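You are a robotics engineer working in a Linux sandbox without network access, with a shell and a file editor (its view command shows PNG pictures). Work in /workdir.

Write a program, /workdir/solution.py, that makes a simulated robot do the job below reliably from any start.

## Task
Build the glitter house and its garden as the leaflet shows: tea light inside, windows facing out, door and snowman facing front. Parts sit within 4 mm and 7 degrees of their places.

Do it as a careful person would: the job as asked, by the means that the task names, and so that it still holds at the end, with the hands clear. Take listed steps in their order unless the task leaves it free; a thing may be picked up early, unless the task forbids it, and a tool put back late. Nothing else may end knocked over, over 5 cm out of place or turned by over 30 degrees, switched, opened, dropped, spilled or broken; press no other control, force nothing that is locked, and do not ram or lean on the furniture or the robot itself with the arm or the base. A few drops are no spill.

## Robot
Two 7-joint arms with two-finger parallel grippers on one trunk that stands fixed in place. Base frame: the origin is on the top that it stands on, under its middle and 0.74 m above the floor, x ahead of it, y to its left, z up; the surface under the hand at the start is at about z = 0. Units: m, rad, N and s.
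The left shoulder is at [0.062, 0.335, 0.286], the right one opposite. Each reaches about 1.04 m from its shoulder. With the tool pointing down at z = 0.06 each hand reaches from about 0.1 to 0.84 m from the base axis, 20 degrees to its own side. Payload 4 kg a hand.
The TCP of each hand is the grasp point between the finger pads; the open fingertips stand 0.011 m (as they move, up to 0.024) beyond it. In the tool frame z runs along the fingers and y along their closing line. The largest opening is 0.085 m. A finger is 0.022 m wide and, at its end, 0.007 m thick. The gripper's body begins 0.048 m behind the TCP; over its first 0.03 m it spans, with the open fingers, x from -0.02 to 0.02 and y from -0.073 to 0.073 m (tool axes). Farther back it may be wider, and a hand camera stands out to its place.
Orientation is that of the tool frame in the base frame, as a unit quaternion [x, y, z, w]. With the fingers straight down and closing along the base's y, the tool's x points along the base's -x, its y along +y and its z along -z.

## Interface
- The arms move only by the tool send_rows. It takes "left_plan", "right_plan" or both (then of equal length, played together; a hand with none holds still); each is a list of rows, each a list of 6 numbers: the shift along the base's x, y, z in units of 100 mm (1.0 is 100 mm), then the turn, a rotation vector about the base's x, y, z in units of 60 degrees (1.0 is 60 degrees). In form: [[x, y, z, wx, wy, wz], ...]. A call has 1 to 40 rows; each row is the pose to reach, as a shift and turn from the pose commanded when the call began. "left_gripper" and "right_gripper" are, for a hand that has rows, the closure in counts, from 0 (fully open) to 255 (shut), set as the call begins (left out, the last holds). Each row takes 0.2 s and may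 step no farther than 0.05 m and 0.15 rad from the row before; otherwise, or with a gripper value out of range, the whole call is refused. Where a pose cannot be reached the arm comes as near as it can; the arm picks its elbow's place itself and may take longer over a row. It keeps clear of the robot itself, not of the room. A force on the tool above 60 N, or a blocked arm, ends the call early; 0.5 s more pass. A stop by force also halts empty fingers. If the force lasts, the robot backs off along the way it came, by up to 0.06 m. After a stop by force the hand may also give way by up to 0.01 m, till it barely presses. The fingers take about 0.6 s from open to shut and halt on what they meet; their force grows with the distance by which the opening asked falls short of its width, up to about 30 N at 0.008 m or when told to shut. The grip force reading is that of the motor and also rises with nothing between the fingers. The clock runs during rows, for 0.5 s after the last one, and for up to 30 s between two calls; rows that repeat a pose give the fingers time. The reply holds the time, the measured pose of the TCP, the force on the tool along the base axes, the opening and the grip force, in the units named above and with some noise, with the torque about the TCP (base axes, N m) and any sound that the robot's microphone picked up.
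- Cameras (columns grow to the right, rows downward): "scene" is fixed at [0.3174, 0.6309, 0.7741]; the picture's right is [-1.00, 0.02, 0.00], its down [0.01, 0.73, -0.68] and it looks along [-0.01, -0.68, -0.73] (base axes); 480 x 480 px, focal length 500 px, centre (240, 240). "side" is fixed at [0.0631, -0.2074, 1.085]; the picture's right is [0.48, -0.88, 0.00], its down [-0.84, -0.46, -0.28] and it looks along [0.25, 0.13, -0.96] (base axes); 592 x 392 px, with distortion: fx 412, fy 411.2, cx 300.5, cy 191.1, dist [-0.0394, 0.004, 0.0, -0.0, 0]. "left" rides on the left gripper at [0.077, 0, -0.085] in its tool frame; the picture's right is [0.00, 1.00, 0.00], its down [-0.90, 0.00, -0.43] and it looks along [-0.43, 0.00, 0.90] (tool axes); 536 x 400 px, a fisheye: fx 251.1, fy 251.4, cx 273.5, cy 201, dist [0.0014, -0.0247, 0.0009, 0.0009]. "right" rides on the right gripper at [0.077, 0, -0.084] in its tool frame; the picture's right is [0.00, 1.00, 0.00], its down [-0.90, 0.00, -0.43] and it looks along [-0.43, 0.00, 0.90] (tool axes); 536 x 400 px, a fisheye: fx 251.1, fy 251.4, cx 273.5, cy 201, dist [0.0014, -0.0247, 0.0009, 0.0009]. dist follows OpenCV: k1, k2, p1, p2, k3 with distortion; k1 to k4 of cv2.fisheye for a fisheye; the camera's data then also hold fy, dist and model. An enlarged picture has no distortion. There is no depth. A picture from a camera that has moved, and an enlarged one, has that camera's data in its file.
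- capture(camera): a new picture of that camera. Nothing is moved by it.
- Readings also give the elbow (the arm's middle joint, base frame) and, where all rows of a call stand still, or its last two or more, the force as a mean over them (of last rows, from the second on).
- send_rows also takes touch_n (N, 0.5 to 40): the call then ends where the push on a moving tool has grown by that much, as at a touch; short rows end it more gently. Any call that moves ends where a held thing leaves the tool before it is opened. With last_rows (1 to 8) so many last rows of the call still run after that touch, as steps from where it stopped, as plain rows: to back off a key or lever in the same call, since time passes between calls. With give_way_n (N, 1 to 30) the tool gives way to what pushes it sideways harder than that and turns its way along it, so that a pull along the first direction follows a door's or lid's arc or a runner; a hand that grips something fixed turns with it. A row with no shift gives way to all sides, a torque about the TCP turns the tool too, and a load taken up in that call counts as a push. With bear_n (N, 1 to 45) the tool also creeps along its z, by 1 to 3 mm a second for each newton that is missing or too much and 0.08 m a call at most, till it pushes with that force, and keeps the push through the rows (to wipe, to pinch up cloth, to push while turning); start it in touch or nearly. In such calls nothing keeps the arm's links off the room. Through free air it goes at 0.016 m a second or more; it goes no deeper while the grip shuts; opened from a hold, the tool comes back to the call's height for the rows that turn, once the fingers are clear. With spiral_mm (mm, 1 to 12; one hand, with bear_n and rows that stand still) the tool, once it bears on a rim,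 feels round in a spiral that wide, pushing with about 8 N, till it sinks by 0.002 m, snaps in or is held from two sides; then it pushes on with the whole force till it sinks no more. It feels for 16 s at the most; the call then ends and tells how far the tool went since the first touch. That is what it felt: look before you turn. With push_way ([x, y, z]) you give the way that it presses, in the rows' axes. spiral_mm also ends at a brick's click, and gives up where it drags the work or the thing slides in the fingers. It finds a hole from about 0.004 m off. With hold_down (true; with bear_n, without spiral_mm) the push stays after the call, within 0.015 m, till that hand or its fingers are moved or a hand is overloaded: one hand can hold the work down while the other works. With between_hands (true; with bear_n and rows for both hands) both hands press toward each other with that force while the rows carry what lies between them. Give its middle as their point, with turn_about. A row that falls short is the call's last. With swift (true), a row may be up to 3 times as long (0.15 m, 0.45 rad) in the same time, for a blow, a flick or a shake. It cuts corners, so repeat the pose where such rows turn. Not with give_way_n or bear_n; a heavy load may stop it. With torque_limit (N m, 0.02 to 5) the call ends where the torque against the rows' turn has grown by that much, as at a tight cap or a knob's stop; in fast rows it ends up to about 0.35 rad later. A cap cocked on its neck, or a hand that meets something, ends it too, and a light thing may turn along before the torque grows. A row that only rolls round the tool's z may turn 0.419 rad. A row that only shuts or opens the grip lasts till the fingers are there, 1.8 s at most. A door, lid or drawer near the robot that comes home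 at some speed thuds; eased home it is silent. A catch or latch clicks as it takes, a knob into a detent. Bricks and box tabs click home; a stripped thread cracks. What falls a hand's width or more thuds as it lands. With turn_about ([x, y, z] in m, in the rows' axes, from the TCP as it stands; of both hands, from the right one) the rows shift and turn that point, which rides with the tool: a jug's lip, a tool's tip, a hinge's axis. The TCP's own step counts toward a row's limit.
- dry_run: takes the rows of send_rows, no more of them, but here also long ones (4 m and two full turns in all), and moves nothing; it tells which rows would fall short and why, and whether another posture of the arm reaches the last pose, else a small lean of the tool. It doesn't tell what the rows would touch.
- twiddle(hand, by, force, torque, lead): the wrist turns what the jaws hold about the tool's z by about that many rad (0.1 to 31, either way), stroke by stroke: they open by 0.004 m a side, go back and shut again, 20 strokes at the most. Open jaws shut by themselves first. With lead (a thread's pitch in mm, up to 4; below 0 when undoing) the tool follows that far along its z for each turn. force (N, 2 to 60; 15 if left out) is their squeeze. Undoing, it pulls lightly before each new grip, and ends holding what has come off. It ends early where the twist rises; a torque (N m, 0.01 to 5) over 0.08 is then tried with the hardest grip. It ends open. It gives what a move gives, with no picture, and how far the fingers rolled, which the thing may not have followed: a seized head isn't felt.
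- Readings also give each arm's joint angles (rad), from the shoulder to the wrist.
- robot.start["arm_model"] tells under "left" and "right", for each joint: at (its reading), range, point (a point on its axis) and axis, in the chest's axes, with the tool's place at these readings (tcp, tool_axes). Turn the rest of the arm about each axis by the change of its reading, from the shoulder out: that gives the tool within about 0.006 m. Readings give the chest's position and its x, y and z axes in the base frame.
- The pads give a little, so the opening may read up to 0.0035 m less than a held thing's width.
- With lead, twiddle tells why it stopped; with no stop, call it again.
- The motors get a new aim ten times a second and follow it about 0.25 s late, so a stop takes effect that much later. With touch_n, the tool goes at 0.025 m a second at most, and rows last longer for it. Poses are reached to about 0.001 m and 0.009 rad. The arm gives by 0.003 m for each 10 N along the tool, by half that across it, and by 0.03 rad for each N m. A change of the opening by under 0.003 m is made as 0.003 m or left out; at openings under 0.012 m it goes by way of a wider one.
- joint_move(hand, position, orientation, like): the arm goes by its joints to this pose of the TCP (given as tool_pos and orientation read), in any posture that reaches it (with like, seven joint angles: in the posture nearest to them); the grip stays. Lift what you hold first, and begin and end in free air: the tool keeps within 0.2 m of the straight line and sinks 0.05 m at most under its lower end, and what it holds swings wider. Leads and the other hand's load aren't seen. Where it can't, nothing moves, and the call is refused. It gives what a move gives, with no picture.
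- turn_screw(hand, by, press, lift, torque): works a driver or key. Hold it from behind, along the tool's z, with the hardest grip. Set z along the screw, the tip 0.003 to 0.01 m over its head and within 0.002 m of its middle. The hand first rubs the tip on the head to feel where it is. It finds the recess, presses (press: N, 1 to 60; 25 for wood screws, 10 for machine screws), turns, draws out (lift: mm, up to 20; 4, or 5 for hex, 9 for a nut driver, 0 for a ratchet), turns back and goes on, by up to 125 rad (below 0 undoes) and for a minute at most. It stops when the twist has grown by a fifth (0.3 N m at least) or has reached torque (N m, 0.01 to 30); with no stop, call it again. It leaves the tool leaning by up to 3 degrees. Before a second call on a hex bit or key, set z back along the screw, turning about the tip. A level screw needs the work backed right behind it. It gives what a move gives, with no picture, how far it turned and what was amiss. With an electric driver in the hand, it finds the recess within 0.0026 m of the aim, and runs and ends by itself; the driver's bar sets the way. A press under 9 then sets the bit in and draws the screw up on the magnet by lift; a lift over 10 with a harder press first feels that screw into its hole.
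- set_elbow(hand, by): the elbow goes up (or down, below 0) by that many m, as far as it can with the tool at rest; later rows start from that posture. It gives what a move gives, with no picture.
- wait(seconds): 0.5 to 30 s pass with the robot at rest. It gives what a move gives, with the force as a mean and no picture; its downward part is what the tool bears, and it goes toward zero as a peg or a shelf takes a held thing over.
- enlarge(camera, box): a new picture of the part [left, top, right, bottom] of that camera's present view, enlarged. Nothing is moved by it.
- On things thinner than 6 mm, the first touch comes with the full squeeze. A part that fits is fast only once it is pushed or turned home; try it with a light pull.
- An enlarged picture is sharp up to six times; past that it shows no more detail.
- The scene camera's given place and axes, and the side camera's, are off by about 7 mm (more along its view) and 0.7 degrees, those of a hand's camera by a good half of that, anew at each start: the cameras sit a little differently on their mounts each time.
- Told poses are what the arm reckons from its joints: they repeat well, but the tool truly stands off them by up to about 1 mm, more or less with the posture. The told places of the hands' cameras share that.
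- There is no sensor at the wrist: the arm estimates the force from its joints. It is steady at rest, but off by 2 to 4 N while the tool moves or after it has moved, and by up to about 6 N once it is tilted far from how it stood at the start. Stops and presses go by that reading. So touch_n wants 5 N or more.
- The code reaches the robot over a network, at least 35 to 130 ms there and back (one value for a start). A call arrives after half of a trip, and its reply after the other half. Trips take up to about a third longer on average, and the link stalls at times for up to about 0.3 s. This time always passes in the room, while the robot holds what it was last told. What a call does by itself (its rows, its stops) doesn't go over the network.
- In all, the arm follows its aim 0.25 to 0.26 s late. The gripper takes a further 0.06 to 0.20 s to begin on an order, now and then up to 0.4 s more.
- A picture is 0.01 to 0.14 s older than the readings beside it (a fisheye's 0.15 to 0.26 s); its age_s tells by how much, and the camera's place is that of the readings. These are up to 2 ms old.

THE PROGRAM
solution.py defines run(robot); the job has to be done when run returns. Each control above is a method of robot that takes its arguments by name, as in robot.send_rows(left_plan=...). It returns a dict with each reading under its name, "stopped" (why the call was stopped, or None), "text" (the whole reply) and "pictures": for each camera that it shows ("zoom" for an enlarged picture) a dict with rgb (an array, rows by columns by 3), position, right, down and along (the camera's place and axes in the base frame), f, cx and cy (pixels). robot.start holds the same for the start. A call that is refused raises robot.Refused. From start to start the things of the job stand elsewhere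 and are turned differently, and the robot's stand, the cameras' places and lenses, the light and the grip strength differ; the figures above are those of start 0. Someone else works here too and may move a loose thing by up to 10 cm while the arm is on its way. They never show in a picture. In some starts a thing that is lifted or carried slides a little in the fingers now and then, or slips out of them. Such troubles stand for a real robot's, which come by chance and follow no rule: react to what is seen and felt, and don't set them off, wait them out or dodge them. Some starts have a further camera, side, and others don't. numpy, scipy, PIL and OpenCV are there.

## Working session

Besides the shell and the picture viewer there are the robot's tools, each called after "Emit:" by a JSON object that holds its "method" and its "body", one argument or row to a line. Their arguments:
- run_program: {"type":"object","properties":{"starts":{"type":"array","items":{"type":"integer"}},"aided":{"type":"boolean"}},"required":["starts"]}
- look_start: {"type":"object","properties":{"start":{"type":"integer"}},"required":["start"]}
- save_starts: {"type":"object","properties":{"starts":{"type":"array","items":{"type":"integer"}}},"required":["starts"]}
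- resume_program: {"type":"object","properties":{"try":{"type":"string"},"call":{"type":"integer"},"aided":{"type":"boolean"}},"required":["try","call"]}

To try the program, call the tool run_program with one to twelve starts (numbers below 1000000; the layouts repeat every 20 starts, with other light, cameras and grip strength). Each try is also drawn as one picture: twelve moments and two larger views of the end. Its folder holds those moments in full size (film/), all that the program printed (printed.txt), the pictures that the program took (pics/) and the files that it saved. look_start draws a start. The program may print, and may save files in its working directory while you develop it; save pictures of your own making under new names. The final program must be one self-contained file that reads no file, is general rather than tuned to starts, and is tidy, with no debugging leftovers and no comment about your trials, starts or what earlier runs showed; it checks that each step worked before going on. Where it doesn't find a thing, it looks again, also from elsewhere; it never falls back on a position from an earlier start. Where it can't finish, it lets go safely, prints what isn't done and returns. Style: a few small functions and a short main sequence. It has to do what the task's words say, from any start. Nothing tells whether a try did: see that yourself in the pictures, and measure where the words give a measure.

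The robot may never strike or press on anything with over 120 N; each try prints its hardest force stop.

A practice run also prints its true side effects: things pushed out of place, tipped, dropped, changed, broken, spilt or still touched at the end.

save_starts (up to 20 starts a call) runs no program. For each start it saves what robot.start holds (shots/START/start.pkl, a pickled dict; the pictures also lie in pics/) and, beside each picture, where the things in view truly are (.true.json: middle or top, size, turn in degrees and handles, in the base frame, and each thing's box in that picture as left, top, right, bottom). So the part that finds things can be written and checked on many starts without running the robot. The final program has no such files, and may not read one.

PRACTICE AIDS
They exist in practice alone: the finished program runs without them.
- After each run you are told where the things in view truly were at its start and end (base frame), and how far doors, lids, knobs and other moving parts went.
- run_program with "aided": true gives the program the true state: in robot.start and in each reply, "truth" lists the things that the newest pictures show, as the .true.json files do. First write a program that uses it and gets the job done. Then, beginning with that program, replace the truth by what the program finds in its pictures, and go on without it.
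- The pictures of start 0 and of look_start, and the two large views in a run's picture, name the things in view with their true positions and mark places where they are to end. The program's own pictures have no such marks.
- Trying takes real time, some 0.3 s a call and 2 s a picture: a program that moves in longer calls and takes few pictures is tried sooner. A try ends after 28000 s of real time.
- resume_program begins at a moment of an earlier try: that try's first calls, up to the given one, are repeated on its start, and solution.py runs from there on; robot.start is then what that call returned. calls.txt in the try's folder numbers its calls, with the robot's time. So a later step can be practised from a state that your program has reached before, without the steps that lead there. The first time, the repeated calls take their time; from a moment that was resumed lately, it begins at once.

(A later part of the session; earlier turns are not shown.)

Emit:
{"method": "run_program", "body": {
  "starts": [9,69,14],
  "aided": true
}}

```text
start 9: the program ran to its end; ended at 269 s after 131 calls; force stops 0; side effects: none; picture: runs/040_start9/film.png
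truly, at the start (base frame, m): snowy base middle [0.309, -0.108, 0.013], turned -74.0 degrees; battery tea light middle [0.231, 0.115, 0.037], turned -104.0 degrees; door wall middle [0.372, 0.246, 0.066], turned -94.0 degrees; back wall middle [0.428, 0.242, 0.066], turned -94.0 degrees; side wall middle [0.367, 0.134, 0.042], turned -94.0 degrees; side wall middle [0.419, 0.13, 0.042], turned -94.0 degrees; house roof middle [0.457, -0.454, 0.049], turned -164.0 degrees; green tree half middle [0.253, -0.327, 0.057], turned -90.0 degrees; teal tree half middle [0.365, -0.327, 0.057], turned -90.0 degrees; green tree half middle [0.309, -0.327, 0.057], turned -90.0 degrees; teal tree half middle [0.421, -0.327, 0.057], turned -90.0 degrees; picket fence middle [0.261, 0.255, 0.029], turned -94.0 degrees; picket fence middle [0.316, 0.25, 0.029], turned -94.0 degrees; snowman body middle [0.181, -0.496, 0.025], turned 82.0 degrees; snowman head middle [0.468, -0.303, 0.015], turned 121.0 degrees; street lamp middle [0.263, -0.483, 0.053], turned -90.0 degrees
truly, at the end (base frame, m): snowy base middle [0.309, -0.108, 0.013], turned -74.0 degrees; battery tea light middle [0.231, 0.114, 0.037], turned -105.0 degrees; door wall middle [0.373, 0.245, 0.066], turned -95.0 degrees; back wall middle [0.349, 0.368, 0.002], turned 175.0 degrees; side wall middle [0.368, 0.133, 0.042], turned -95.0 degrees; side wall middle [0.42, 0.129, 0.042], turned -95.0 degrees; house roof middle [0.457, -0.454, 0.049], turned -164.0 degrees; green tree half middle [0.253, -0.327, 0.057], turned -90.0 degrees; teal tree half middle [0.365, -0.327, 0.057], turned -90.0 degrees; green tree half middle [0.309, -0.327, 0.057], turned -90.0 degrees; teal tree half middle [0.421, -0.327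, 0.057], turned -90.0 degrees; picket fence middle [0.262, 0.254, 0.029], turned -95.0 degrees; picket fence middle [0.317, 0.25, 0.029], turned -95.0 degrees; snowman body middle [0.181, -0.496, 0.025], turned 82.0 degrees; snowman head middle [0.468, -0.303, 0.015], turned 121.0 degrees; street lamp middle [0.263, -0.483, 0.053], turned -90.0 degrees

start 69: the program ran to its end; ended at 274 s after 131 calls; force stops 0; side effects: none; picture: runs/040_start69/film.png
truly, at the start (base frame, m): snowy base middle [0.309, -0.108, 0.013], turned -74.0 degrees; battery tea light middle [0.231, 0.115, 0.037], turned -104.0 degrees; door wall middle [0.372, 0.246, 0.066], turned -94.0 degrees; back wall middle [0.428, 0.242, 0.066], turned -94.0 degrees; side wall middle [0.367, 0.134, 0.042], turned -94.0 degrees; side wall middle [0.419, 0.13, 0.042], turned -94.0 degrees; house roof middle [0.457, -0.454, 0.049], turned -164.0 degrees; green tree half middle [0.253, -0.327, 0.057], turned -90.0 degrees; teal tree half middle [0.365, -0.327, 0.057], turned -90.0 degrees; green tree half middle [0.309, -0.327, 0.057], turned -90.0 degrees; teal tree half middle [0.421, -0.327, 0.057], turned -90.0 degrees; picket fence middle [0.261, 0.255, 0.029], turned -94.0 degrees; picket fence middle [0.316, 0.25, 0.029], turned -94.0 degrees; snowman body middle [0.181, -0.496, 0.025], turned 82.0 degrees; snowman head middle [0.468, -0.303, 0.015], turned 121.0 degrees; street lamp middle [0.263, -0.483, 0.053], turned -90.0 degrees
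truly, at the end (base frame, m): snowy base middle [0.309, -0.108, 0.013], turned -74.0 degrees; battery tea light middle [0.23, 0.113, 0.037], turned -105.0 degrees; door wall middle [0.372, 0.243, 0.066], turned -95.0 degrees; back wall middle [0.351, 0.366, 0.002], turned 175.0 degrees; side wall middle [0.367, 0.131, 0.042], turned -95.0 degrees; side wall middle [0.419, 0.127, 0.042], turned -95.0 degrees; house roof middle [0.457, -0.454, 0.049], turned -164.0 degrees; green tree half middle [0.253, -0.327, 0.057], turned -90.0 degrees; teal tree half middle [0.365, -0.327, 0.057], turned -90.0 degrees; green tree half middle [0.309, -0.327, 0.057], turned -90.0 degrees; teal tree half middle [0.421, -0.327, 0.057], turned -90.0 degrees; picket fence middle [0.262, 0.252, 0.029], turned -95.0 degrees; picket fence middle [0.316, 0.248, 0.029], turned -95.0 degrees; snowman body middle [0.181, -0.496, 0.025], turned 82.0 degrees; snowman head middle [0.468, -0.303, 0.015], turned 121.0 degrees; street lamp middle [0.263, -0.483, 0.053], turned -90.0 degrees

start 14: the program ran to its end; ended at 280 s after 132 calls; force stops 0; side effects: none; picture: runs/040_start14/film.png
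truly, at the start (base frame, m): snowy base middle [0.25, -0.08, 0.013], turned -84.0 degrees; battery tea light middle [0.231, 0.146, 0.037], turned 10.0 degrees; door wall middle [0.324, 0.245, 0.066], turned -90.0 degrees; back wall middle [0.38, 0.245, 0.066], turned -90.0 degrees; side wall middle [0.328, 0.133, 0.042], turned -90.0 degrees; side wall middle [0.38, 0.133, 0.042], turned -90.0 degrees; house roof middle [0.446, -0.391, 0.049], turned 92.0 degrees; green tree half middle [0.203, -0.327, 0.057], turned -90.0 degrees; teal tree half middle [0.315, -0.327, 0.057], turned -90.0 degrees; green tree half middle [0.259, -0.327, 0.057], turned -90.0 degrees; teal tree half middle [0.371, -0.327, 0.057], turned -90.0 degrees; picket fence middle [0.213, 0.245, 0.029], turned -90.0 degrees; picket fence middle [0.268, 0.245, 0.029], turned -90.0 degrees; snowman body middle [0.286, -0.557, 0.025], turned -141.0 degrees; snowman head middle [0.067, -0.411, 0.015], turned 43.0 degrees; street lamp middle [0.213, -0.483, 0.053], turned -90.0 degrees
truly, at the end (base frame, m): snowy base middle [0.25, -0.08, 0.013], turned -84.0 degrees; battery tea light middle [0.231, 0.146, 0.037], turned 10.0 degrees; door wall middle [0.324, 0.244, 0.066], turned -90.0 degrees; back wall middle [0.307, 0.365, 0.002], turned 180.0 degrees; side wall middle [0.328, 0.132, 0.042], turned -90.0 degrees; side wall middle [0.38, 0.132, 0.042], turned -90.0 degrees; house roof middle [0.446, -0.391, 0.049], turned 92.0 degrees; green tree half middle [0.203, -0.327, 0.057], turned -90.0 degrees; teal tree half middle [0.315, -0.327, 0.057], turned -90.0 degrees; green tree half middle [0.259, -0.327, 0.057], turned -90.0 degrees; teal tree half middle [0.371, -0.327, 0.057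], turned -90.0 degrees; picket fence middle [0.213, 0.245, 0.029], turned -90.0 degrees; picket fence middle [0.268, 0.244, 0.029], turned -90.0 degrees; snowman body middle [0.286, -0.557, 0.025], turned -141.0 degrees; snowman head middle [0.067, -0.411, 0.015], turned 43.0 degrees; street lamp middle [0.213, -0.483, 0.053], turned -90.0 degrees
```

```bash
cd /workdir; ls; ls dev src; cat /tmp/fb.txt | tail -20; grep TRIAL runs/040_start*/log.txt | cut -c1-220 | head -40
```

```text
dev
pics
runs
shots
solution.py
src
start0
dev:
_e.py
_t.py
_v.py
all.sh
build.py
catch.py
draw.py
drops.py
dstat.py
e1.py
e2.py
e3.py
ed.py
evalm.py
exam.py
exp1.py
exp2.py
exp3.py
exp4.py
exp5.py
exp6.py
exp7.py
exp_common.py
exstat.py
f_head.py
f_roof.py
fails.py
fake.py
fakeall.sh
fitp.py
hook.py
hook_drop.py
hook_flip.py
hook_head.py
hook_knock.py
hook_pinch.py
hook_roof.py
kit_truth.py
lg.sh
lib0.py
lt.sh
m1.py
m_base.py
mktruth.py
pads.py
pads2.py
plan_at.py
pv.py
r2.py
r3.py
rack_fit.py
rack_fit2.py
rack_rect.py
rect.py
rectb.py
relerr.py
resid.py
resume.py
shares.py
sheet.py
slide_stats.py
snap.py
sol.py
surv.py
t1.py
t2.py
t3.py
t4.py
t5.py
t6.py
t7.py
t8.py
t_calib.py
t_exam.py
t_lost.py
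t_moved.py
t_nogrip.py
t_nogrip.sh
t_nose.py
t_slide.py
t_slide2.py
t_survey.py
t_tray.py
tries.py
truth.py
truth013.pkl
vars.py
z.py
z2.py

src:
a_geometry.py
b_models.py
c_vision.py
d_robot.py
e_routes.py
f_finding.py
g_planning.py
h_building.py
  flat left wall 0 [ 130. -200.   36.]
  flat left teal tree half 0 [ 130. -200.   51.]
  flat street lamp 0 [ 130. -200.   47.]
    street lamp:l l15/15 r8.0/4.7 s0.44/0.33 h20 t1
  flat left fence 0 [160.   0.  24.]
    left fence:r l15/15 r7.6/5.8 s0.38/0.61 h20 t1
   clock 347 cpu 31
13 tour 
  flat door wall 90 [130.  80.   6.]
    door wall:Hl l0/30 r8.0/8.0 s0.38/0.85 h20 t3
  flat left wall 90 [130. 120.   2.]
    left wall:Hl l0/0 r4.6/8.0 s0.28/0.33 h86 t3
  flat left teal tree half 90 [130. 120.   2.]
    left teal tr:Hl l0/0 r2.4/2.6 s0.29/0.34 h107 t2
  flat street lamp 90 [220. 480.  10.]
    street lamp:l*table l20/20 r8.0/8.0 s0.57/0.53 h8 t63
    street lamp:Hl l0/0 r7.3/4.3 s0.45/0.40 h20 t5
  flat left fence 90 [130. -80.   2.]
    left fence:Hr l0/15 r3.5/5.8 s0.32/0.54 h20 t5
   clock 540 cpu 111
runs/040_start14/log.txt: 105  225.1 TRIAL drag 8 [-30.0, 20.0, 0.0] -> [-26.0, 14.0, 0.0] None
runs/040_start14/log.txt: 112  240.1 TRIAL drag 8 [0.0, 0.0, 25.0] -> [2.0, -1.0, 3.0] None
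runs/040_start14/log.txt: 118  250.3 TRIAL drag 8 [26.0, -46.0, -2.0] -> [-29.0, -59.0, 1.0] the arm fell short
runs/040_start14/log.txt: 124  261.0 TRIAL drag 8 [55.0, 14.0, -3.0] -> [37.0, 9.0, -3.0] the arm fell short
runs/040_start14/log.txt: 132  280.3 TRIAL flip (2.5, 2.5, 94) None tilt 90 [-18. -59.   2.] rack moved [ 0. -1.  0.]
runs/040_start69/log.txt: 105  221.8 TRIAL drag 8 [-28.0, 22.0, -0.0] -> [-22.0, 15.0, -0.0] None
runs/040_start69/log.txt: 111  232.4 TRIAL drag 8 [0.0, 0.0, 25.0] -> [1.0, -0.0, 1.0] None
runs/040_start69/log.txt: 117  243.6 TRIAL drag 8 [23.0, -50.0, -1.0] -> [18.0, -36.0, 0.0] None
runs/040_start69/log.txt: 123  253.3 TRIAL drag 8 [5.0, -13.0, -1.0] -> [3.0, -6.0, -1.0] None
runs/040_start69/log.txt: 131  273.4 TRIAL flip (2.5, 2.5, 94) None tilt 90 [ -3. -59.   2.] rack moved [ 0. -3.  0.]
runs/040_start9/log.txt: 105  218.8 TRIAL drag 8 [-28.0, 22.0, 0.0] -> [-24.0, 15.0, -1.0] None
runs/040_start9/log.txt: 111  228.9 TRIAL drag 8 [0.0, 0.0, 25.0] -> [-1.0, 1.0, 2.0] None
runs/040_start9/log.txt: 117  238.6 TRIAL drag 8 [25.0, -50.0, -1.0] -> [22.0, -41.0, -1.0] None
runs/040_start9/log.txt: 123  248.9 TRIAL drag 8 [2.0, -9.0, -0.0] -> [1.0, -3.0, -1.0] None
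runs/040_start9/log.txt: 131  268.9 TRIAL flip (2.5, 2.5, 94) None tilt 90 [ -2. -59.   2.] rack moved [ 0. -1.  0.]
```

```bash
cd /workdir; wc -l src/*.py; diff -r src /tmp/src_038
```

```text
  236 src/a_geometry.py
  279 src/b_models.py
  447 src/c_vision.py
  178 src/d_robot.py
   86 src/e_routes.py
  238 src/f_finding.py
  139 src/g_planning.py
  237 src/h_building.py
 1840 total
diff -r src/b_models.py /tmp/src_038/b_models.py
136,138c136,138
<     """Poses of the hand on a part that lies on its face, with the fingertips at least a depth past its middle plane."""
<     return [Grip(pose(yaw=side) @ pose(*middle, roll=-90) @ pose(z=depth + deeper - DIP - fingertip(width), yaw=closing + flip),
<                  width, cost, DIP) for side in sides for flip in (0, 180) for deeper, cost in ((7, 0), (3, 8), (0, 25))]
---
>     """Poses of the hand on a part that lies on its face, with the fingertips down to a depth past its middle plane."""
>     return [Grip(pose(yaw=side) @ pose(*middle, roll=-90) @ pose(z=depth - DIP - fingertip(width), yaw=closing + flip), width, 0, DIP)
>             for side in sides for flip in (0, 180)]
```

```bash
cd /workdir; cat src/a_geometry.py src/b_models.py
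```

```text
"""Builds the glitter house and its garden in the leaflet's order.

Every thing is modelled as a few convex solids. The hand cameras find the things by matching these models
to their pictures, and grips and paths are chosen by testing a model of the hand against them.
Lengths are in mm, angles in degrees unless said otherwise, poses are 4 x 4 matrices.
"""
import copy
import heapq
import itertools
from collections import Counter, namedtuple
from functools import lru_cache

import cv2
import numpy as np
from numpy.linalg import inv, norm
from scipy.ndimage import gaussian_filter1d
from scipy.spatial import ConvexHull
from scipy.spatial.transform import Rotation

UP = np.array([0.0, 0.0, 1.0])


class Trouble(Exception):
    """A step did not work out."""


class Stuck(Exception):
    """The job cannot be finished."""


class Lost(Trouble):
    """A thing is not where it was thought to be."""

    def __str__(self):
        return f"the {self.args[0].name} is not seen"


# ---------------------------------------------------------------- geometry

def frame(position, rotation=np.eye(3)):
    T = np.eye(4)
    T[:3, :3], T[:3, 3] = rotation, position
    return T


def pose(x=0, y=0, z=0, yaw=0, pitch=0, roll=0):
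    return frame((x, y, z), Rotation.from_euler("ZYX", (yaw, pitch, roll), degrees=True).as_matrix())


def nudge(d):
    """The pose of a shift d[:3] and a rotation vector d[3:]."""
    return frame(d[:3], cv2.Rodrigues(np.radians(d[3:]))[0])


def shifted(T, by):
    return frame(T[:3, 3] + by, T[:3, :3])


def moved(T, points):
    return points @ T[:3, :3].T + T[:3, 3]


def unit(v):
    return v / (norm(v, axis=-1, keepdims=True) + 1e-12)


def angle(a, b):
    return np.degrees(np.arccos(np.clip(np.sum(a * b, axis=-1), -1, 1)))


def turn_between(A, B):
    return np.degrees(Rotation.from_matrix(A[:3, :3].T @ B[:3, :3]).magnitude())


def yaw_of(T):
    return np.degrees(np.arctan2(T[1, 0], T[0, 0]))


def box(xs, ys, zs):
    return np.array(list(itertools.product(xs, ys, zs)), float)


def plate(outline, ys=(-1.5, 1.5)):
    return np.array([(x, y, z) for x, z in outline for y in ys], float)


def lathe(profile, sides=18, at=(0, 0)):
    turns = np.arange(sides) * 2 * np.pi / sides
    return np.array([(at[0] + r * np.cos(t), at[1] + r * np.sin(t), z) for r, z in profile for t in turns])


def mirrored(points):
    return points * (-1, 1, 1)


def rod(a, b, radius):
    along = unit(np.subtract(b, a))
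    side = unit(np.cross(along, (0.31, 0.83, 0.46)))
    ring = lathe([(radius, 0)], 10) @ np.array([side, np.cross(along, side), along])
    return np.vstack([ring + a, ring + b])


class Solid:
    """A convex body of one colour, as the planes of its faces."""

    def __init__(self, colour, corners):
        self.colour, self.corners, self.hull = colour, corners, ConvexHull(corners)
        _, first = np.unique(np.round(self.hull.equations, 4), axis=0, return_index=True)
        self.planes = self.hull.equations[first]
        self.middle = (corners.min(0) + corners.max(0)) / 2
        self.radius = norm(corners - self.middle, axis=1).max()

    def distance(self, points):
        return (points @ self.planes[:, :3].T + self.planes[:, 3]).max(1)

    def pierce(self, origin, rays):
        """Where rays enter each plane and where they leave it."""
        slope = rays @ self.planes[:, :3].T + 1e-12
        reach = -(self.planes[:, :3] @ origin + self.planes[:, 3]) / slope
        return np.where(slope < 0, reach, -np.inf), np.where(slope > 0, reach, np.inf)

    def edge_points(self, spacing):
        """Rows of: point, direction, and the normals of the two faces that meet there."""
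        rows, normals = [], self.hull.equations[:, :3]
        for i, corners in enumerate(self.hull.simplices):
            for k, j in enumerate(self.hull.neighbors[i]):
                a, b = self.corners[np.delete(corners, k)]
                if j > i and normals[i] @ normals[j] < 0.9999 and norm(b - a) > 0.5:
                    n = max(1, round(norm(b - a) / spacing))
                    rows += [[*(a + (b - a) * (s + 0.5) / n), *unit(b - a), *normals[i], *normals[j]] for s in range(n)]
        return np.array(rows)

    def face_points(self, spacing):
        """Rows of: point and normal, spread evenly over the surface."""
        a, b, c = self.corners[self.hull.simplices].transpose(1, 0, 2)
        area = np.cumsum(norm(np.cross(b - a, c - a), axis=1) / 2)
        k = np.arange(max(1, round(area[-1] / spacing ** 2)))
        face = np.searchsorted(area, (k + 0.5) / len(k) * area[-1])
        u, v = np.sqrt(k * 0.7548777 % 1)[:, None], (k * 0.5698403 % 1)[:, None]
        return np.hstack([(1 - u) * a[face] + u * (1 - v) * b[face] + u * v * c[face], self.hull.equations[face, :3]])


class Shape:
    """Solids that make up one thing, less its hollows, with points on its outer faces and edges."""

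    def __init__(self, pieces, spacing=None, hollows=()):
        self.solids, self.hollows = ([Solid(colour, corners) for colour, corners in group] for group in (pieces, hollows))
        self.corners = np.vstack([s.corners for s in self.solids])
        self.middle = (self.corners.min(0) + self.corners.max(0)) / 2
        self.radius = norm(self.corners - self.middle, axis=1).max()
        if spacing:
            faces = [self.outside(s.face_points(spacing), s, 0.01) for s in self.solids]
            self.faces, self.spacing = np.vstack(faces), spacing
            self.colours = np.concatenate([np.full(len(f), s.colour) for f, s in zip(faces, self.solids)])
            self.edges = np.vstack([self.outside(s.edge_points(spacing / 2), s, -0.2) for s in self.solids])
            self.cloud = np.vstack([self.faces[:, :3], self.edges[::2, :3], self.corners])
            for hollow in self.hollows:
                rim = hollow.edge_points(spacing / 3)
                rim = rim[rim[:, 2] > hollow.corners[:, 2].max() - 0.01]
                walls = np.where(rim[:, 8:9] > 0.99, rim[:, 9:], rim[:, 6:9])
                self.edges = np.vstack([self.edges, np.column_stack([rim[:, :6], np.tile(UP, (len(rim), 1)), -walls])])
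            self.outline = self.corners[ConvexHull(self.corners).vertices]

    def outside(self, rows, own, margin):
        for solid in self.solids:
            if solid is not own and len(rows):
                rows = rows[solid.distance(rows[:, :3]) > margin]
        return rows

    def distance(self, other, T, limit):
        """The distance, up to a limit, to another shape at the pose T."""
        middle, points = moved(T, other.middle), None
        if norm(middle - self.middle) < self.radius + other.radius + limit:
            for solid in self.solids:
                if solid.distance(middle[None])[0] < other.radius + limit:
                    points = moved(T, other.cloud) if points is None else points
                    limit = min(limit, solid.distance(points).min())
        return limit


class Thing:
    """A shape at a pose, T. It moves along with its carrier."""

    rests, freedom, faint = None, (10, 10, 0, 0, 0, 4), False

    def __init__(self, name, shape, T=np.eye(4), carrier=None):
        self.name, self.shape = name, shape
        self.put(T, carrier)

    def put(self, T, carrier=None):
        self.carrier, self.local = carrier, T if carrier is None else inv(carrier.T) @ T

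    T = property(lambda self: self.local if self.carrier is None else self.carrier.T @ self.local,
                 lambda self, T: self.put(T, self.carrier))

    def rides_on(self, other):
        return self.carrier is other or isinstance(self.carrier, Thing) and self.carrier.rides_on(other)

    def pose_on(self, other):
        return self.local if self.carrier is other else self.carrier.pose_on(other) @ self.local

    def middle(self):
        return moved(self.T, self.shape.middle)

    def slots(self):
        """Poses in which something would hold it upright."""
        return []

    def settle(self):
        pass


def cast(origin, rays, things):
    """First hits of unit rays: their distance, colour and normal."""
    reach, colour, normal = np.full(len(rays), np.inf), np.full(len(rays), UNKNOWN), np.zeros((len(rays), 3))

    def passing(o, d, body):
        to = body.middle - o
        return np.flatnonzero(d @ to > np.sqrt(to @ to - body.radius ** 2) if to @ to > body.radius ** 2 else np.ones(len(d)))

    for thing in things:
        R, o, d = thing.T[:3, :3], moved(inv(thing.T), origin), rays @ thing.T[:3, :3]
        near, hits = passing(o, d, thing.shape), np.zeros(len(rays), bool)
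        for solid in thing.shape.solids if len(near) else ():
            k = near[passing(o, d[near], solid)]
            if len(k):
                entries, exits = solid.pierce(o, d[k])
                hit = (0 < entries.max(1)) & (entries.max(1) < np.minimum(exits.min(1), reach[k]))
                k, entries = k[hit], entries[hit]
                hits[k], reach[k], colour[k], normal[k] = True, entries.max(1), solid.colour, solid.planes[entries.argmax(1), :3] @ R.T
        for hollow in thing.shape.hollows if hits.any() else ():
            k = np.flatnonzero(hits)[passing(o, d[hits], hollow)]
            k = k[hollow.distance(o + d[k] * reach[k, None]) < 0.01]
            exits = hollow.pierce(o, d[k])[1]
            reach[k], colour[k], normal[k] = exits.min(1), hollow.colour, -hollow.planes[exits.argmin(1), :3] @ R.T
    return reach, colour, normal

# ---------------------------------------------------------------- the kit

WHITE, CREAM, BEIGE, RED, BRICK, GREEN, TEAL, BLACK, AMBER, ORANGE, BROWN, WOOD, RACK, SLOT, ROBOT, UNKNOWN = range(16)

BASE_TOP, SLOT_FLOOR, RACK_TOP, RACK_SLOT_FLOOR, NOSE_HEIGHT = 20.0, 7.0, 16.5, 6.0, 7.8
BOARDS = ("base", "wall rack", "tree rack")
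WALL_SLOTS = [(-50, y, 90.6, 3.6) for y in (92, 40, -20, -75)] + [(62, y, 60.6, 3.6) for y in (40, 92)]
TREE_SLOTS = [(-68, y, 26.6, 3.6) for y in (-85, -29, 27, 83)] + [(88, -75, 10.6, 10.6)]
GABLE = [(-45, 0), (45, 0), (45, 74), (0, 119), (-45, 74)]


def cavities(slots, floor, top, colours):
    """The chamfers and shafts of slots, which are given by their middles and sizes."""
    def cavity(x, y, dx, dy, *levels):
        return np.vstack([box((x - dx / 2 - wider, x + dx / 2 + wider), (y - dy / 2 - wider, y + dy / 2 + wider), (z,))
                          for wider, z in levels])

    return ([(colours[0], cavity(*slot, (0, top - 1.2), (1.2, top))) for slot in slots]
            + [(colours[1], cavity(*slot, (0, floor), (0, top - 1.2))) for slot in slots])


def rack_shape(slots):
    return Shape([(RACK, box((-110, 110), (-110, 110), (0, RACK_TOP)))], 5, cavities(slots, RACK_SLOT_FLOOR, RACK_TOP, (RACK, BROWN)))


def leaflet_shape():
    return Shape([(CREAM, np.array([(x, y, z) for x in (-212, 212) for y, z in ((0, 0), (148, 257), (200, 0))]))], 10)


def tray_shape():
    sides = [box((-135, 135), (112, 115), (0, 52)), box((132, 135), (-115, 115), (0, 52))]
    return Shape([(CREAM, p) for side in sides for p in (side, side * (-1, -1, 1))]
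                 + [(CREAM, box((-132, 132), (-112, 112), (0, 4))), (RED, lathe([(80, 4), (70, 35), (30, 55)], 24))], 8)


def base_shape():
    slots = [(0, -2, 90.6, 3.6), (0, 66, 90.6, 3.6), (-42.5, 32, 3.6, 60.6), (42.5, 32, 3.6, 60.6),
             (-100, 40, 26.6, 3.6), (-100, 40, 3.6, 26.6), (100, 34, 26.6, 3.6), (100, 34, 3.6, 26.6),
             (-78, -70, 90.6, 3.6), (78, -70, 90.6, 3.6), (-72, -30, 8.6, 8.6), (68, -28, 10.6, 10.6)]
    stones = [(BEIGE, lathe([(8, 20), (8, 20.3)], 10, at)) for at in ((3, -18), (-3, -36), (3, -54), (-3, -72))]
    ring = WHITE, lathe([(23.1, 20), (23.1, 25.8)], 24, (0, 32))
    shape = Shape([(WHITE, box((-140, 140), (-85, 85), (0, BASE_TOP))), ring, *stones], 5,
                  cavities(slots, SLOT_FLOOR, BASE_TOP, (WHITE, SLOT)))
    shape.edges = shape.edges[shape.edges[:, 2] > BASE_TOP - 1.5]  # the sides take on the table's colour, which blurs the lower edges
    return shape


def painted(colour, xs, zs, layer):
    return colour, box(xs, (-1.5 - 0.02 * layer, -1.48 - 0.02 * layer), zs)


def wall_shape(outline, windows, extras=()):
    panes = [painted(colour, (x - 9 + rim, x + 9 - rim), (z - 11 + rim, z + 11 - rim), 1 + rim / 2)
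             for x, z in windows for colour, rim in ((CREAM, 0), (AMBER, 2))]
    return Shape([(CREAM, plate(outline, (-1.48, 1.48))), (RED, plate(outline, (-1.5, -1.48))), (BEIGE, plate(outline, (1.48, 1.5))),
                  *panes, *extras], 3)


def door_wall_shape():
    door = [painted(CREAM, (-12, 12), (13, 55), 1), painted(GREEN, (-10, 10), (15, 53), 2)]
    canopy = WHITE, box((-15, 15), (-9.5, -1.5), (57, 60))
    return wall_shape(GABLE, [(-29.5, 42), (29.5, 42), (0, 86)], [*door, canopy])


def tree_shape(colour, slot_from_top):
    tiers = [(0, 13, 22, 13), (22, 29, 48, 17), (48, 24, 51.7, 22.3), (51.7, 22.3, 74, 12), (74, 18, 102, 5.5)]
    pieces = []
    for z0, w0, z1, w1 in tiers:
        if (z0 > 50) == slot_from_top:
            half = plate([(1.8, z0), (w0, z0), (w1, z1), (1.8, z1)])
            pieces += [half, mirrored(half)]
        else:
            pieces.append(plate([(-w0, z0), (w0, z0), (w1, z1), (-w1, z1)]))
    return Shape([(colour, p) for p in pieces], 3)


def fence_shape():
    pickets = [plate([(x - 4, 18), (x + 4, 18), (x + 4, 42.8), (x, 47.8), (x - 4, 42.8)]) for x in np.linspace(-41, 41, 7)]
    rails = [box((-45, 45), (-1.5, 1.5), zs) for zs in ((0, 18), (31, 37))]
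    return Shape([(BROWN, p) for p in pickets + rails], 3)


def roof_shape():
    slope = plate([(0, 51.5), (51.5, 0), (52, 0), (52, 4), (0, 56)], (-44, 44))
    ribs = [plate([(0, 45.5), (45.5, 0), (51.5, 0), (0, 51.5)], ys) for ys in ((-42, -39), (39, 42))]
    halves = [(WHITE, p) for half in [slope] + ribs for p in (half, mirrored(half))]
    return Shape(halves + [(BRICK, plate([(12, 44), (30, 26), (30, 78), (12, 78)], (-1, 17))),
                           (WHITE, box((11.2, 30.8), (-1.8, 17.8), (78, 80.6)))], 3)


def lamp_shape():
    def square(*levels):
        return np.vstack([box((-h, h), (-h, h), (z,)) for h, z in levels])
    return Shape([(BLACK, square((4.8, 0), (4.8, 26))), (BLACK, lathe([(2.8, 26), (2.8, 66.7)], 12)),
                  (AMBER, square((7.8, 66.7), (7.8, 84))), (BLACK, square((9.8, 84), (1.6, 93.2)))], 2)


def tea_light_shape():
    return Shape([(CREAM, lathe([(18.3, 0), (19, 0.7), (19, 17.3), (18.3, 18)], 24)),
                  (AMBER, lathe([(2.5, 18), (4.5, 23), (3.8, 29), (1, 37)], 10))], 2)


def body_shape():
    return Shape([(WOOD, lathe([(3, 0), (4, 1), (4, 12.5)], 12)), (WOOD, lathe([(2.5, 40), (2.5, 47), (1.6, 49)], 12)),
                  (CREAM, lathe([(9.5, 12.5), (13.8, 17.5), (15, 25.3), (13.8, 31.5), (9.2, 37.7)])),
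                  (RED, lathe([(10.3, 37.7), (9.5, 40)]))], 1.6)


def head_shape():
    return Shape([(CREAM, lathe([(7, 0), (10, 3.5), (11, 8.8), (10.3, 13.3), (7.5, 17)])),
                  (BLACK, lathe([(12, 17), (12, 18.5)])), (BLACK, lathe([(7.5, 18.5), (7.5, 29.8)])),
                  (ORANGE, moved(pose(z=NOSE_HEIGHT, roll=90), lathe([(2, 10.3), (0.2, 17.3)], 8)))], 1.4)


Grip = namedtuple("Grip", "T width cost dip", defaults=[0])
DIP = 1.3  # how much farther than planned the hand goes in, to be sure of a thin edge


def fingertip(gap):
    """How far the fingers reach beyond the TCP."""
    return 24.5 - 57.15 + np.sqrt(57.15 ** 2 - (gap / 2 - 6) ** 2)


def pinches(width, lowest, across=(0,), leans=range(-45, 46, 15), spins=(0,), at=(0, 0), cost=0):
    """Poses of the hand on an upright part, with the pads reaching down to the lowest level."""
    grips = []
    for x, lean, spin, flip in itertools.product(across, leans, spins, (0, 180)):
        pad = pose(x, 0, lowest + 11 * (abs(np.sin(np.radians(lean))) + np.cos(np.radians(lean))), pitch=180 + lean)
        hand = pose(*at, yaw=spin) @ pad @ pose(z=11 - fingertip(width), yaw=flip)
        grips.append(Grip(hand, width, cost + (lean / 15) ** 2 + abs(x) / 6))
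    return grips


def edge_pinches(width, middle, closing, depth=1.5, sides=(0, 180)):
    """Poses of the hand on a part that lies on its face, with the fingertips at least a depth past its middle plane."""
    return [Grip(pose(yaw=side) @ pose(*middle, roll=-90) @ pose(z=depth + deeper - DIP - fingertip(width), yaw=closing + flip),
                 width, cost, DIP) for side in sides for flip in (0, 180) for deeper, cost in ((7, 0), (3, 8), (0, 25))]


def waist_pinches(width, levels, depth):
    """Poses of the hand all round a part that rolls, with the fingertips down to a depth past its axis."""
    return [Grip(pose(z=level, yaw=spin, pitch=lean) @ pose(z=depth - fingertip(width), yaw=flip), width, 2 + k + abs(spin) / 5)
            for k, level in enumerate(levels)
            for lean, spin, flip in itertools.product(range(0, 360, 15), (0, -20, 20, -35, 35), (0, 180))]


def chance_pinches(part):
    """Poses of the hand, from about above, on any two opposite faces or corners of a part as it lies."""
    rng, shape, down, grips = np.random.default_rng(0), part.shape, -part.T[2, :3], []
    for k in range(6000):
        point = shape.cloud[rng.integers(len(shape.cloud))]
        closing = np.eye(3)[k % 3] if k % 2 else shape.faces[rng.integers(len(shape.faces)), 3:]
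        along, lean, depth = unit(down - closing * (down @ closing)), rng.choice([0, 0, -20, 20, -40, 40]), rng.choice([1.5, 3, 6, 12])
        if abs(down @ closing) > 0.6:
            continue
        tips = frame(point, np.column_stack([np.cross(closing, along), closing, along])) @ pose(pitch=lean) @ pose(z=depth)
        points = moved(inv(tips), shape.cloud)
        between, inner = (points[(np.abs(points[:, 0]) < 11 - rim) & (points[:, 2] < -0.8 * rim)] for rim in (0, 3))
        if not len(inner) or not 2.5 < np.ptp(between[:, 1]) < min(np.ptp(inner[:, 1]) + 1, OPEN - PLAY):
            continue
        low, high = between[:, 1].min(), between[:, 1].max()
        first, second = (between[np.abs(between[:, 1] - side) < 0.6].mean(0) for side in (low, high))
        if angle(unit(second - first), (0, 1, 0)) < 15 or high - low < 5:
            width, lever = round(high - low), norm((moved(inv(tips), shape.middle) - first)[::2])
            grips += [Grip(inv(part.level()) @ tips @ pose(0, (low + high) / 2, -fingertip(width) - DIP, flip), width,
                           10 + lever / 3 + abs(lean) / 10 + 30 / (1 - first[2]), DIP) for flip in (0, 180)]
    return grips[:1200]


def circling(rim):
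    """A way down past a rim at some height over the seat, in narrowing circles, so that the part finds its slot."""
    return [pose(z=rim + 0.8 - 3.6 * share, yaw=60 * k) @ pose(2 - 1.1 * share, yaw=-60 * k)
            for k, share in enumerate(np.linspace(0, 1, 24))]


def hooking():
    """The roof's way down: its back rib first draws the back gable upright, as the gables may lean apart."""
    return [pose(0, y, 50 + z, roll=roll) @ pose(z=-50) for y, z, roll in ((3.5, 12, -5), (3.5, 4, -5), (-2.5, 4, -5), (-2.5, 1, 0))]


class Part(Thing):
    """A piece of the kit: where it sits on its support, by which turns it may sit there, and how it can be gripped.

    rests lists how it may lie about: the tilt of its axis, and by how much it may be rolled about that.
    Spare grips serve only to pick it up, to be gripped anew.
    squeeze is how far the fingers are asked to shut beyond its width: little for what a hard grip would crush.
    """

    def __init__(self, name, shape, support, seat, grips, turns=(0,), rests=((90, 0), (-90, 0), (0, 0)), rack=None, slot=np.eye(4)):
        super().__init__(name, shape, slot, rack)
        self.support, self.seats, self.grips, self.rests = support, [seat @ pose(yaw=turn) for turn in turns], grips, rests
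        self.round, self.rack, self.rack_slots = len(turns) > 4, rack, [slot, slot @ pose(yaw=180)] * bool(rack)
        self.rolls, self.spare_grips, self.squeeze, self.watched_from = rests[1][0] in range(80, 91), [], np.inf, []
        self.freedom, self.pauses, self.way_in, self.slack = (4, 4, 4, 5, 5, 0 if self.rolls else 6), [18], circling(13), (4.5, 7)

    def slots(self):
        """Its poses in all places that take it; a part with a long foot may also have tipped over the end of its slot."""
        places = [self.rack.T @ slot for slot in self.rack_slots] + [self.support.T @ seat for seat in self.seats]
        foot = self.shape.outline[self.shape.outline[:, 2] < 0.1, 0].max()
        tipped = [pose(way * (foot - 12 * np.tan(np.radians(tilt))), pitch=way * tilt) @ pose(-way * foot)
                  for way in (1, -1) for tilt in range(8, 64, 3) if self.rack and foot > 20]
        return places + [place @ tip for place in places for tip in tipped]

    def level(self):
        """The turn about its own axis that makes a grip close level on a round part, however it lies."""
        return pose(yaw=np.degrees(np.arctan2(self.T[2, 1], self.T[2, 0])) * self.rolls)

    def straightened(self):
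        """Its pose, less a slight lean: gripped at that lean, it would jam in its slot."""
        return pose(*self.T[:3, 3], yaw_of(self.T)) if angle(self.T[:3, 2], UP) < 4 else self.T

    def sits_in(self, support, seat):
        goal = support.T @ seat
        turn = angle(self.T[:3, 2], goal[:3, 2]) if self.round else turn_between(self.T, goal)
        return norm(self.middle() - moved(goal, self.shape.middle)) < self.slack[0] and turn < self.slack[1]

    def settle(self):
        """Lets it ride on what it now sits in, and tells whether that is its support."""
        places = [(self.support, seat) for seat in self.seats] + [(self.rack, slot) for slot in self.rack_slots]
        self.carrier, self.local = next((place for place in places if self.sits_in(*place)), (None, self.T))
        return self.carrier is self.support


def kit(base, wall_rack, tree_rack):
    """The parts in the leaflet's order."""
    hands, around, one_way = ("left", "right"), range(0, 360, 30), range(0, 61, 15)
    side, along_fence = [(-30, 0), (30, 0), (30, 72), (-30, 72)], (0, -14, 14, -27, 27, -36, 36)

    def racked(name, shape, seat, grips, rack, slot, turns=(0,), support=base):
        return Part(name, shape, support, seat, grips, turns, rack=rack, slot=pose(*slot[:2], RACK_SLOT_FLOOR))

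    def slot(x, y, yaw=0):
        return pose(x, y, SLOT_FLOOR, yaw)

    light = Part("tea light", tea_light_shape(), base, pose(0, 32, BASE_TOP),
                 pinches(38, 8.5, (0, 4), one_way, around), around, [(0, 0), (90, 0), (133, 0)])
    gables = [racked("back wall", wall_shape(GABLE, [(-20, 45), (20, 45)]), slot(0, 66, 180), pinches(3, 78),
                     wall_rack, WALL_SLOTS[0]),
              racked("door wall", door_wall_shape(), slot(0, -2), pinches(3, 78), wall_rack, WALL_SLOTS[1])]
    sides = [racked(f"{name} wall", wall_shape(side, [(-14, 45), (14, 45)]), slot(42.5 * sign, 32, 90 * sign),
                    pinches(3, 40, (0, -7, 7)) + pinches(3, 52, (0, -7, 7), cost=6), wall_rack, place)
             for name, sign, place in zip(hands, (-1, 1), WALL_SLOTS[4:])]
    roof = Part("roof", roof_shape(), base, pose(0, 32, 74.5),
                pinches(20, 52, at=(21, 8)) + pinches(20, 60, spins=(0, 90), at=(21, 8), cost=4),
                rests=[(0, 0), (11, 180), (90, 0), (-90, 0), (105, 180), (130, 180)])
    greens = [racked(f"{name} green tree half", tree_shape(GREEN, True), slot(*at), pinches(3, 62), tree_rack, place, (0, 180))
              for name, at, place in zip(hands, ((-100, 40), (100, 34)), TREE_SLOTS)]
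    teals = [racked(f"{name} teal tree half", tree_shape(TEAL, False), np.eye(4), pinches(3, 68, (-16.5, 16.5)), tree_rack, place,
                    (90, -90), green) for name, green, place in zip(hands, greens, TREE_SLOTS[2:])]
    lamp = racked("street lamp", lamp_shape(), slot(68, -28), pinches(20, 58, spins=(0, 90)) + pinches(20, 68, spins=(0, 90), cost=6),
                  tree_rack, TREE_SLOTS[4], (0, 180, 90, -90))
    body = Part("snowman body", body_shape(), base, pose(-72, -30, 8.5),
                pinches(30, 16, (0, 4), one_way, around), around, [(0, 0), (90, 0), (59, 0), (115, 0)])
    head = Part("snowman head", head_shape(), body, pose(z=40), pinches(23, 4, (0, 3, 6), one_way, around)
                + pinches(15, 20, (0, 3), one_way, around, cost=4) + pinches(15, 20, (6,), one_way, around, cost=15),
                rests=[(0, 0), (85, 180)])
    fences = [racked(f"{name} fence", fence_shape(), slot(x, -70), pinches(3, 19, along_fence), wall_rack, place, (0, 180))
              for name, x, place in zip(hands, (-78, 78), WALL_SLOTS[2:])]
    gables[0].spare_grips = edge_pinches(72, (16, 0, 94), 112.5) + edge_pinches(72, (-16, 0, 94), 67.5)  # from a side to the far slope
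    gables[1].spare_grips = gables[0].spare_grips + edge_pinches(30, (0, 0, 58.5), 90, -1.5, [0])
    lamp.spare_grips = edge_pinches(10, (0, 0, 12), 90, 4, range(0, 360, 90))
    roof.spare_grips = [grip._replace(T=pose(yaw=side) @ pose(36, 0, 17.8, 0, 135) @ pose(yaw=90) @ grip.T)
                        for side in (0, 180) for grip in pinches(3, 0, (0, -20, 20))]
    light.way_in, body.way_in, head.way_in, roof.way_in = circling(5.8), circling(11.5), [], hooking()
    head.slack, roof.slack = (3.5, 5), (3.5, 3)
    light.spare_grips, body.spare_grips = waist_pinches(38, (9, 3, 15), 7), waist_pinches(30, (25,), 8)
    head.spare_grips = waist_pinches(22, (8.8,), 6)
    light.squeeze = 5.5
    for wall in sides:
        wall.spare_grips = edge_pinches(60, (0, 0, 14), 90)
    for half in greens + teals:
        half.spare_grips = edge_pinches(26, (0, 0, 9), 90)
    for teal in teals:
        teal.pauses = [56, 18]
    for fence in fences:
        fence.spare_grips = [grip for x in (-34, -20.5, 20.5, 34) for grip in edge_pinches(46, (x, 0, 23), 0)]
        fence.rack_slots += [slot for gable in gables for slot in gable.rack_slots]
    return [light, *gables, *sides, roof, *greens, *teals, lamp, body, head, *fences]
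```

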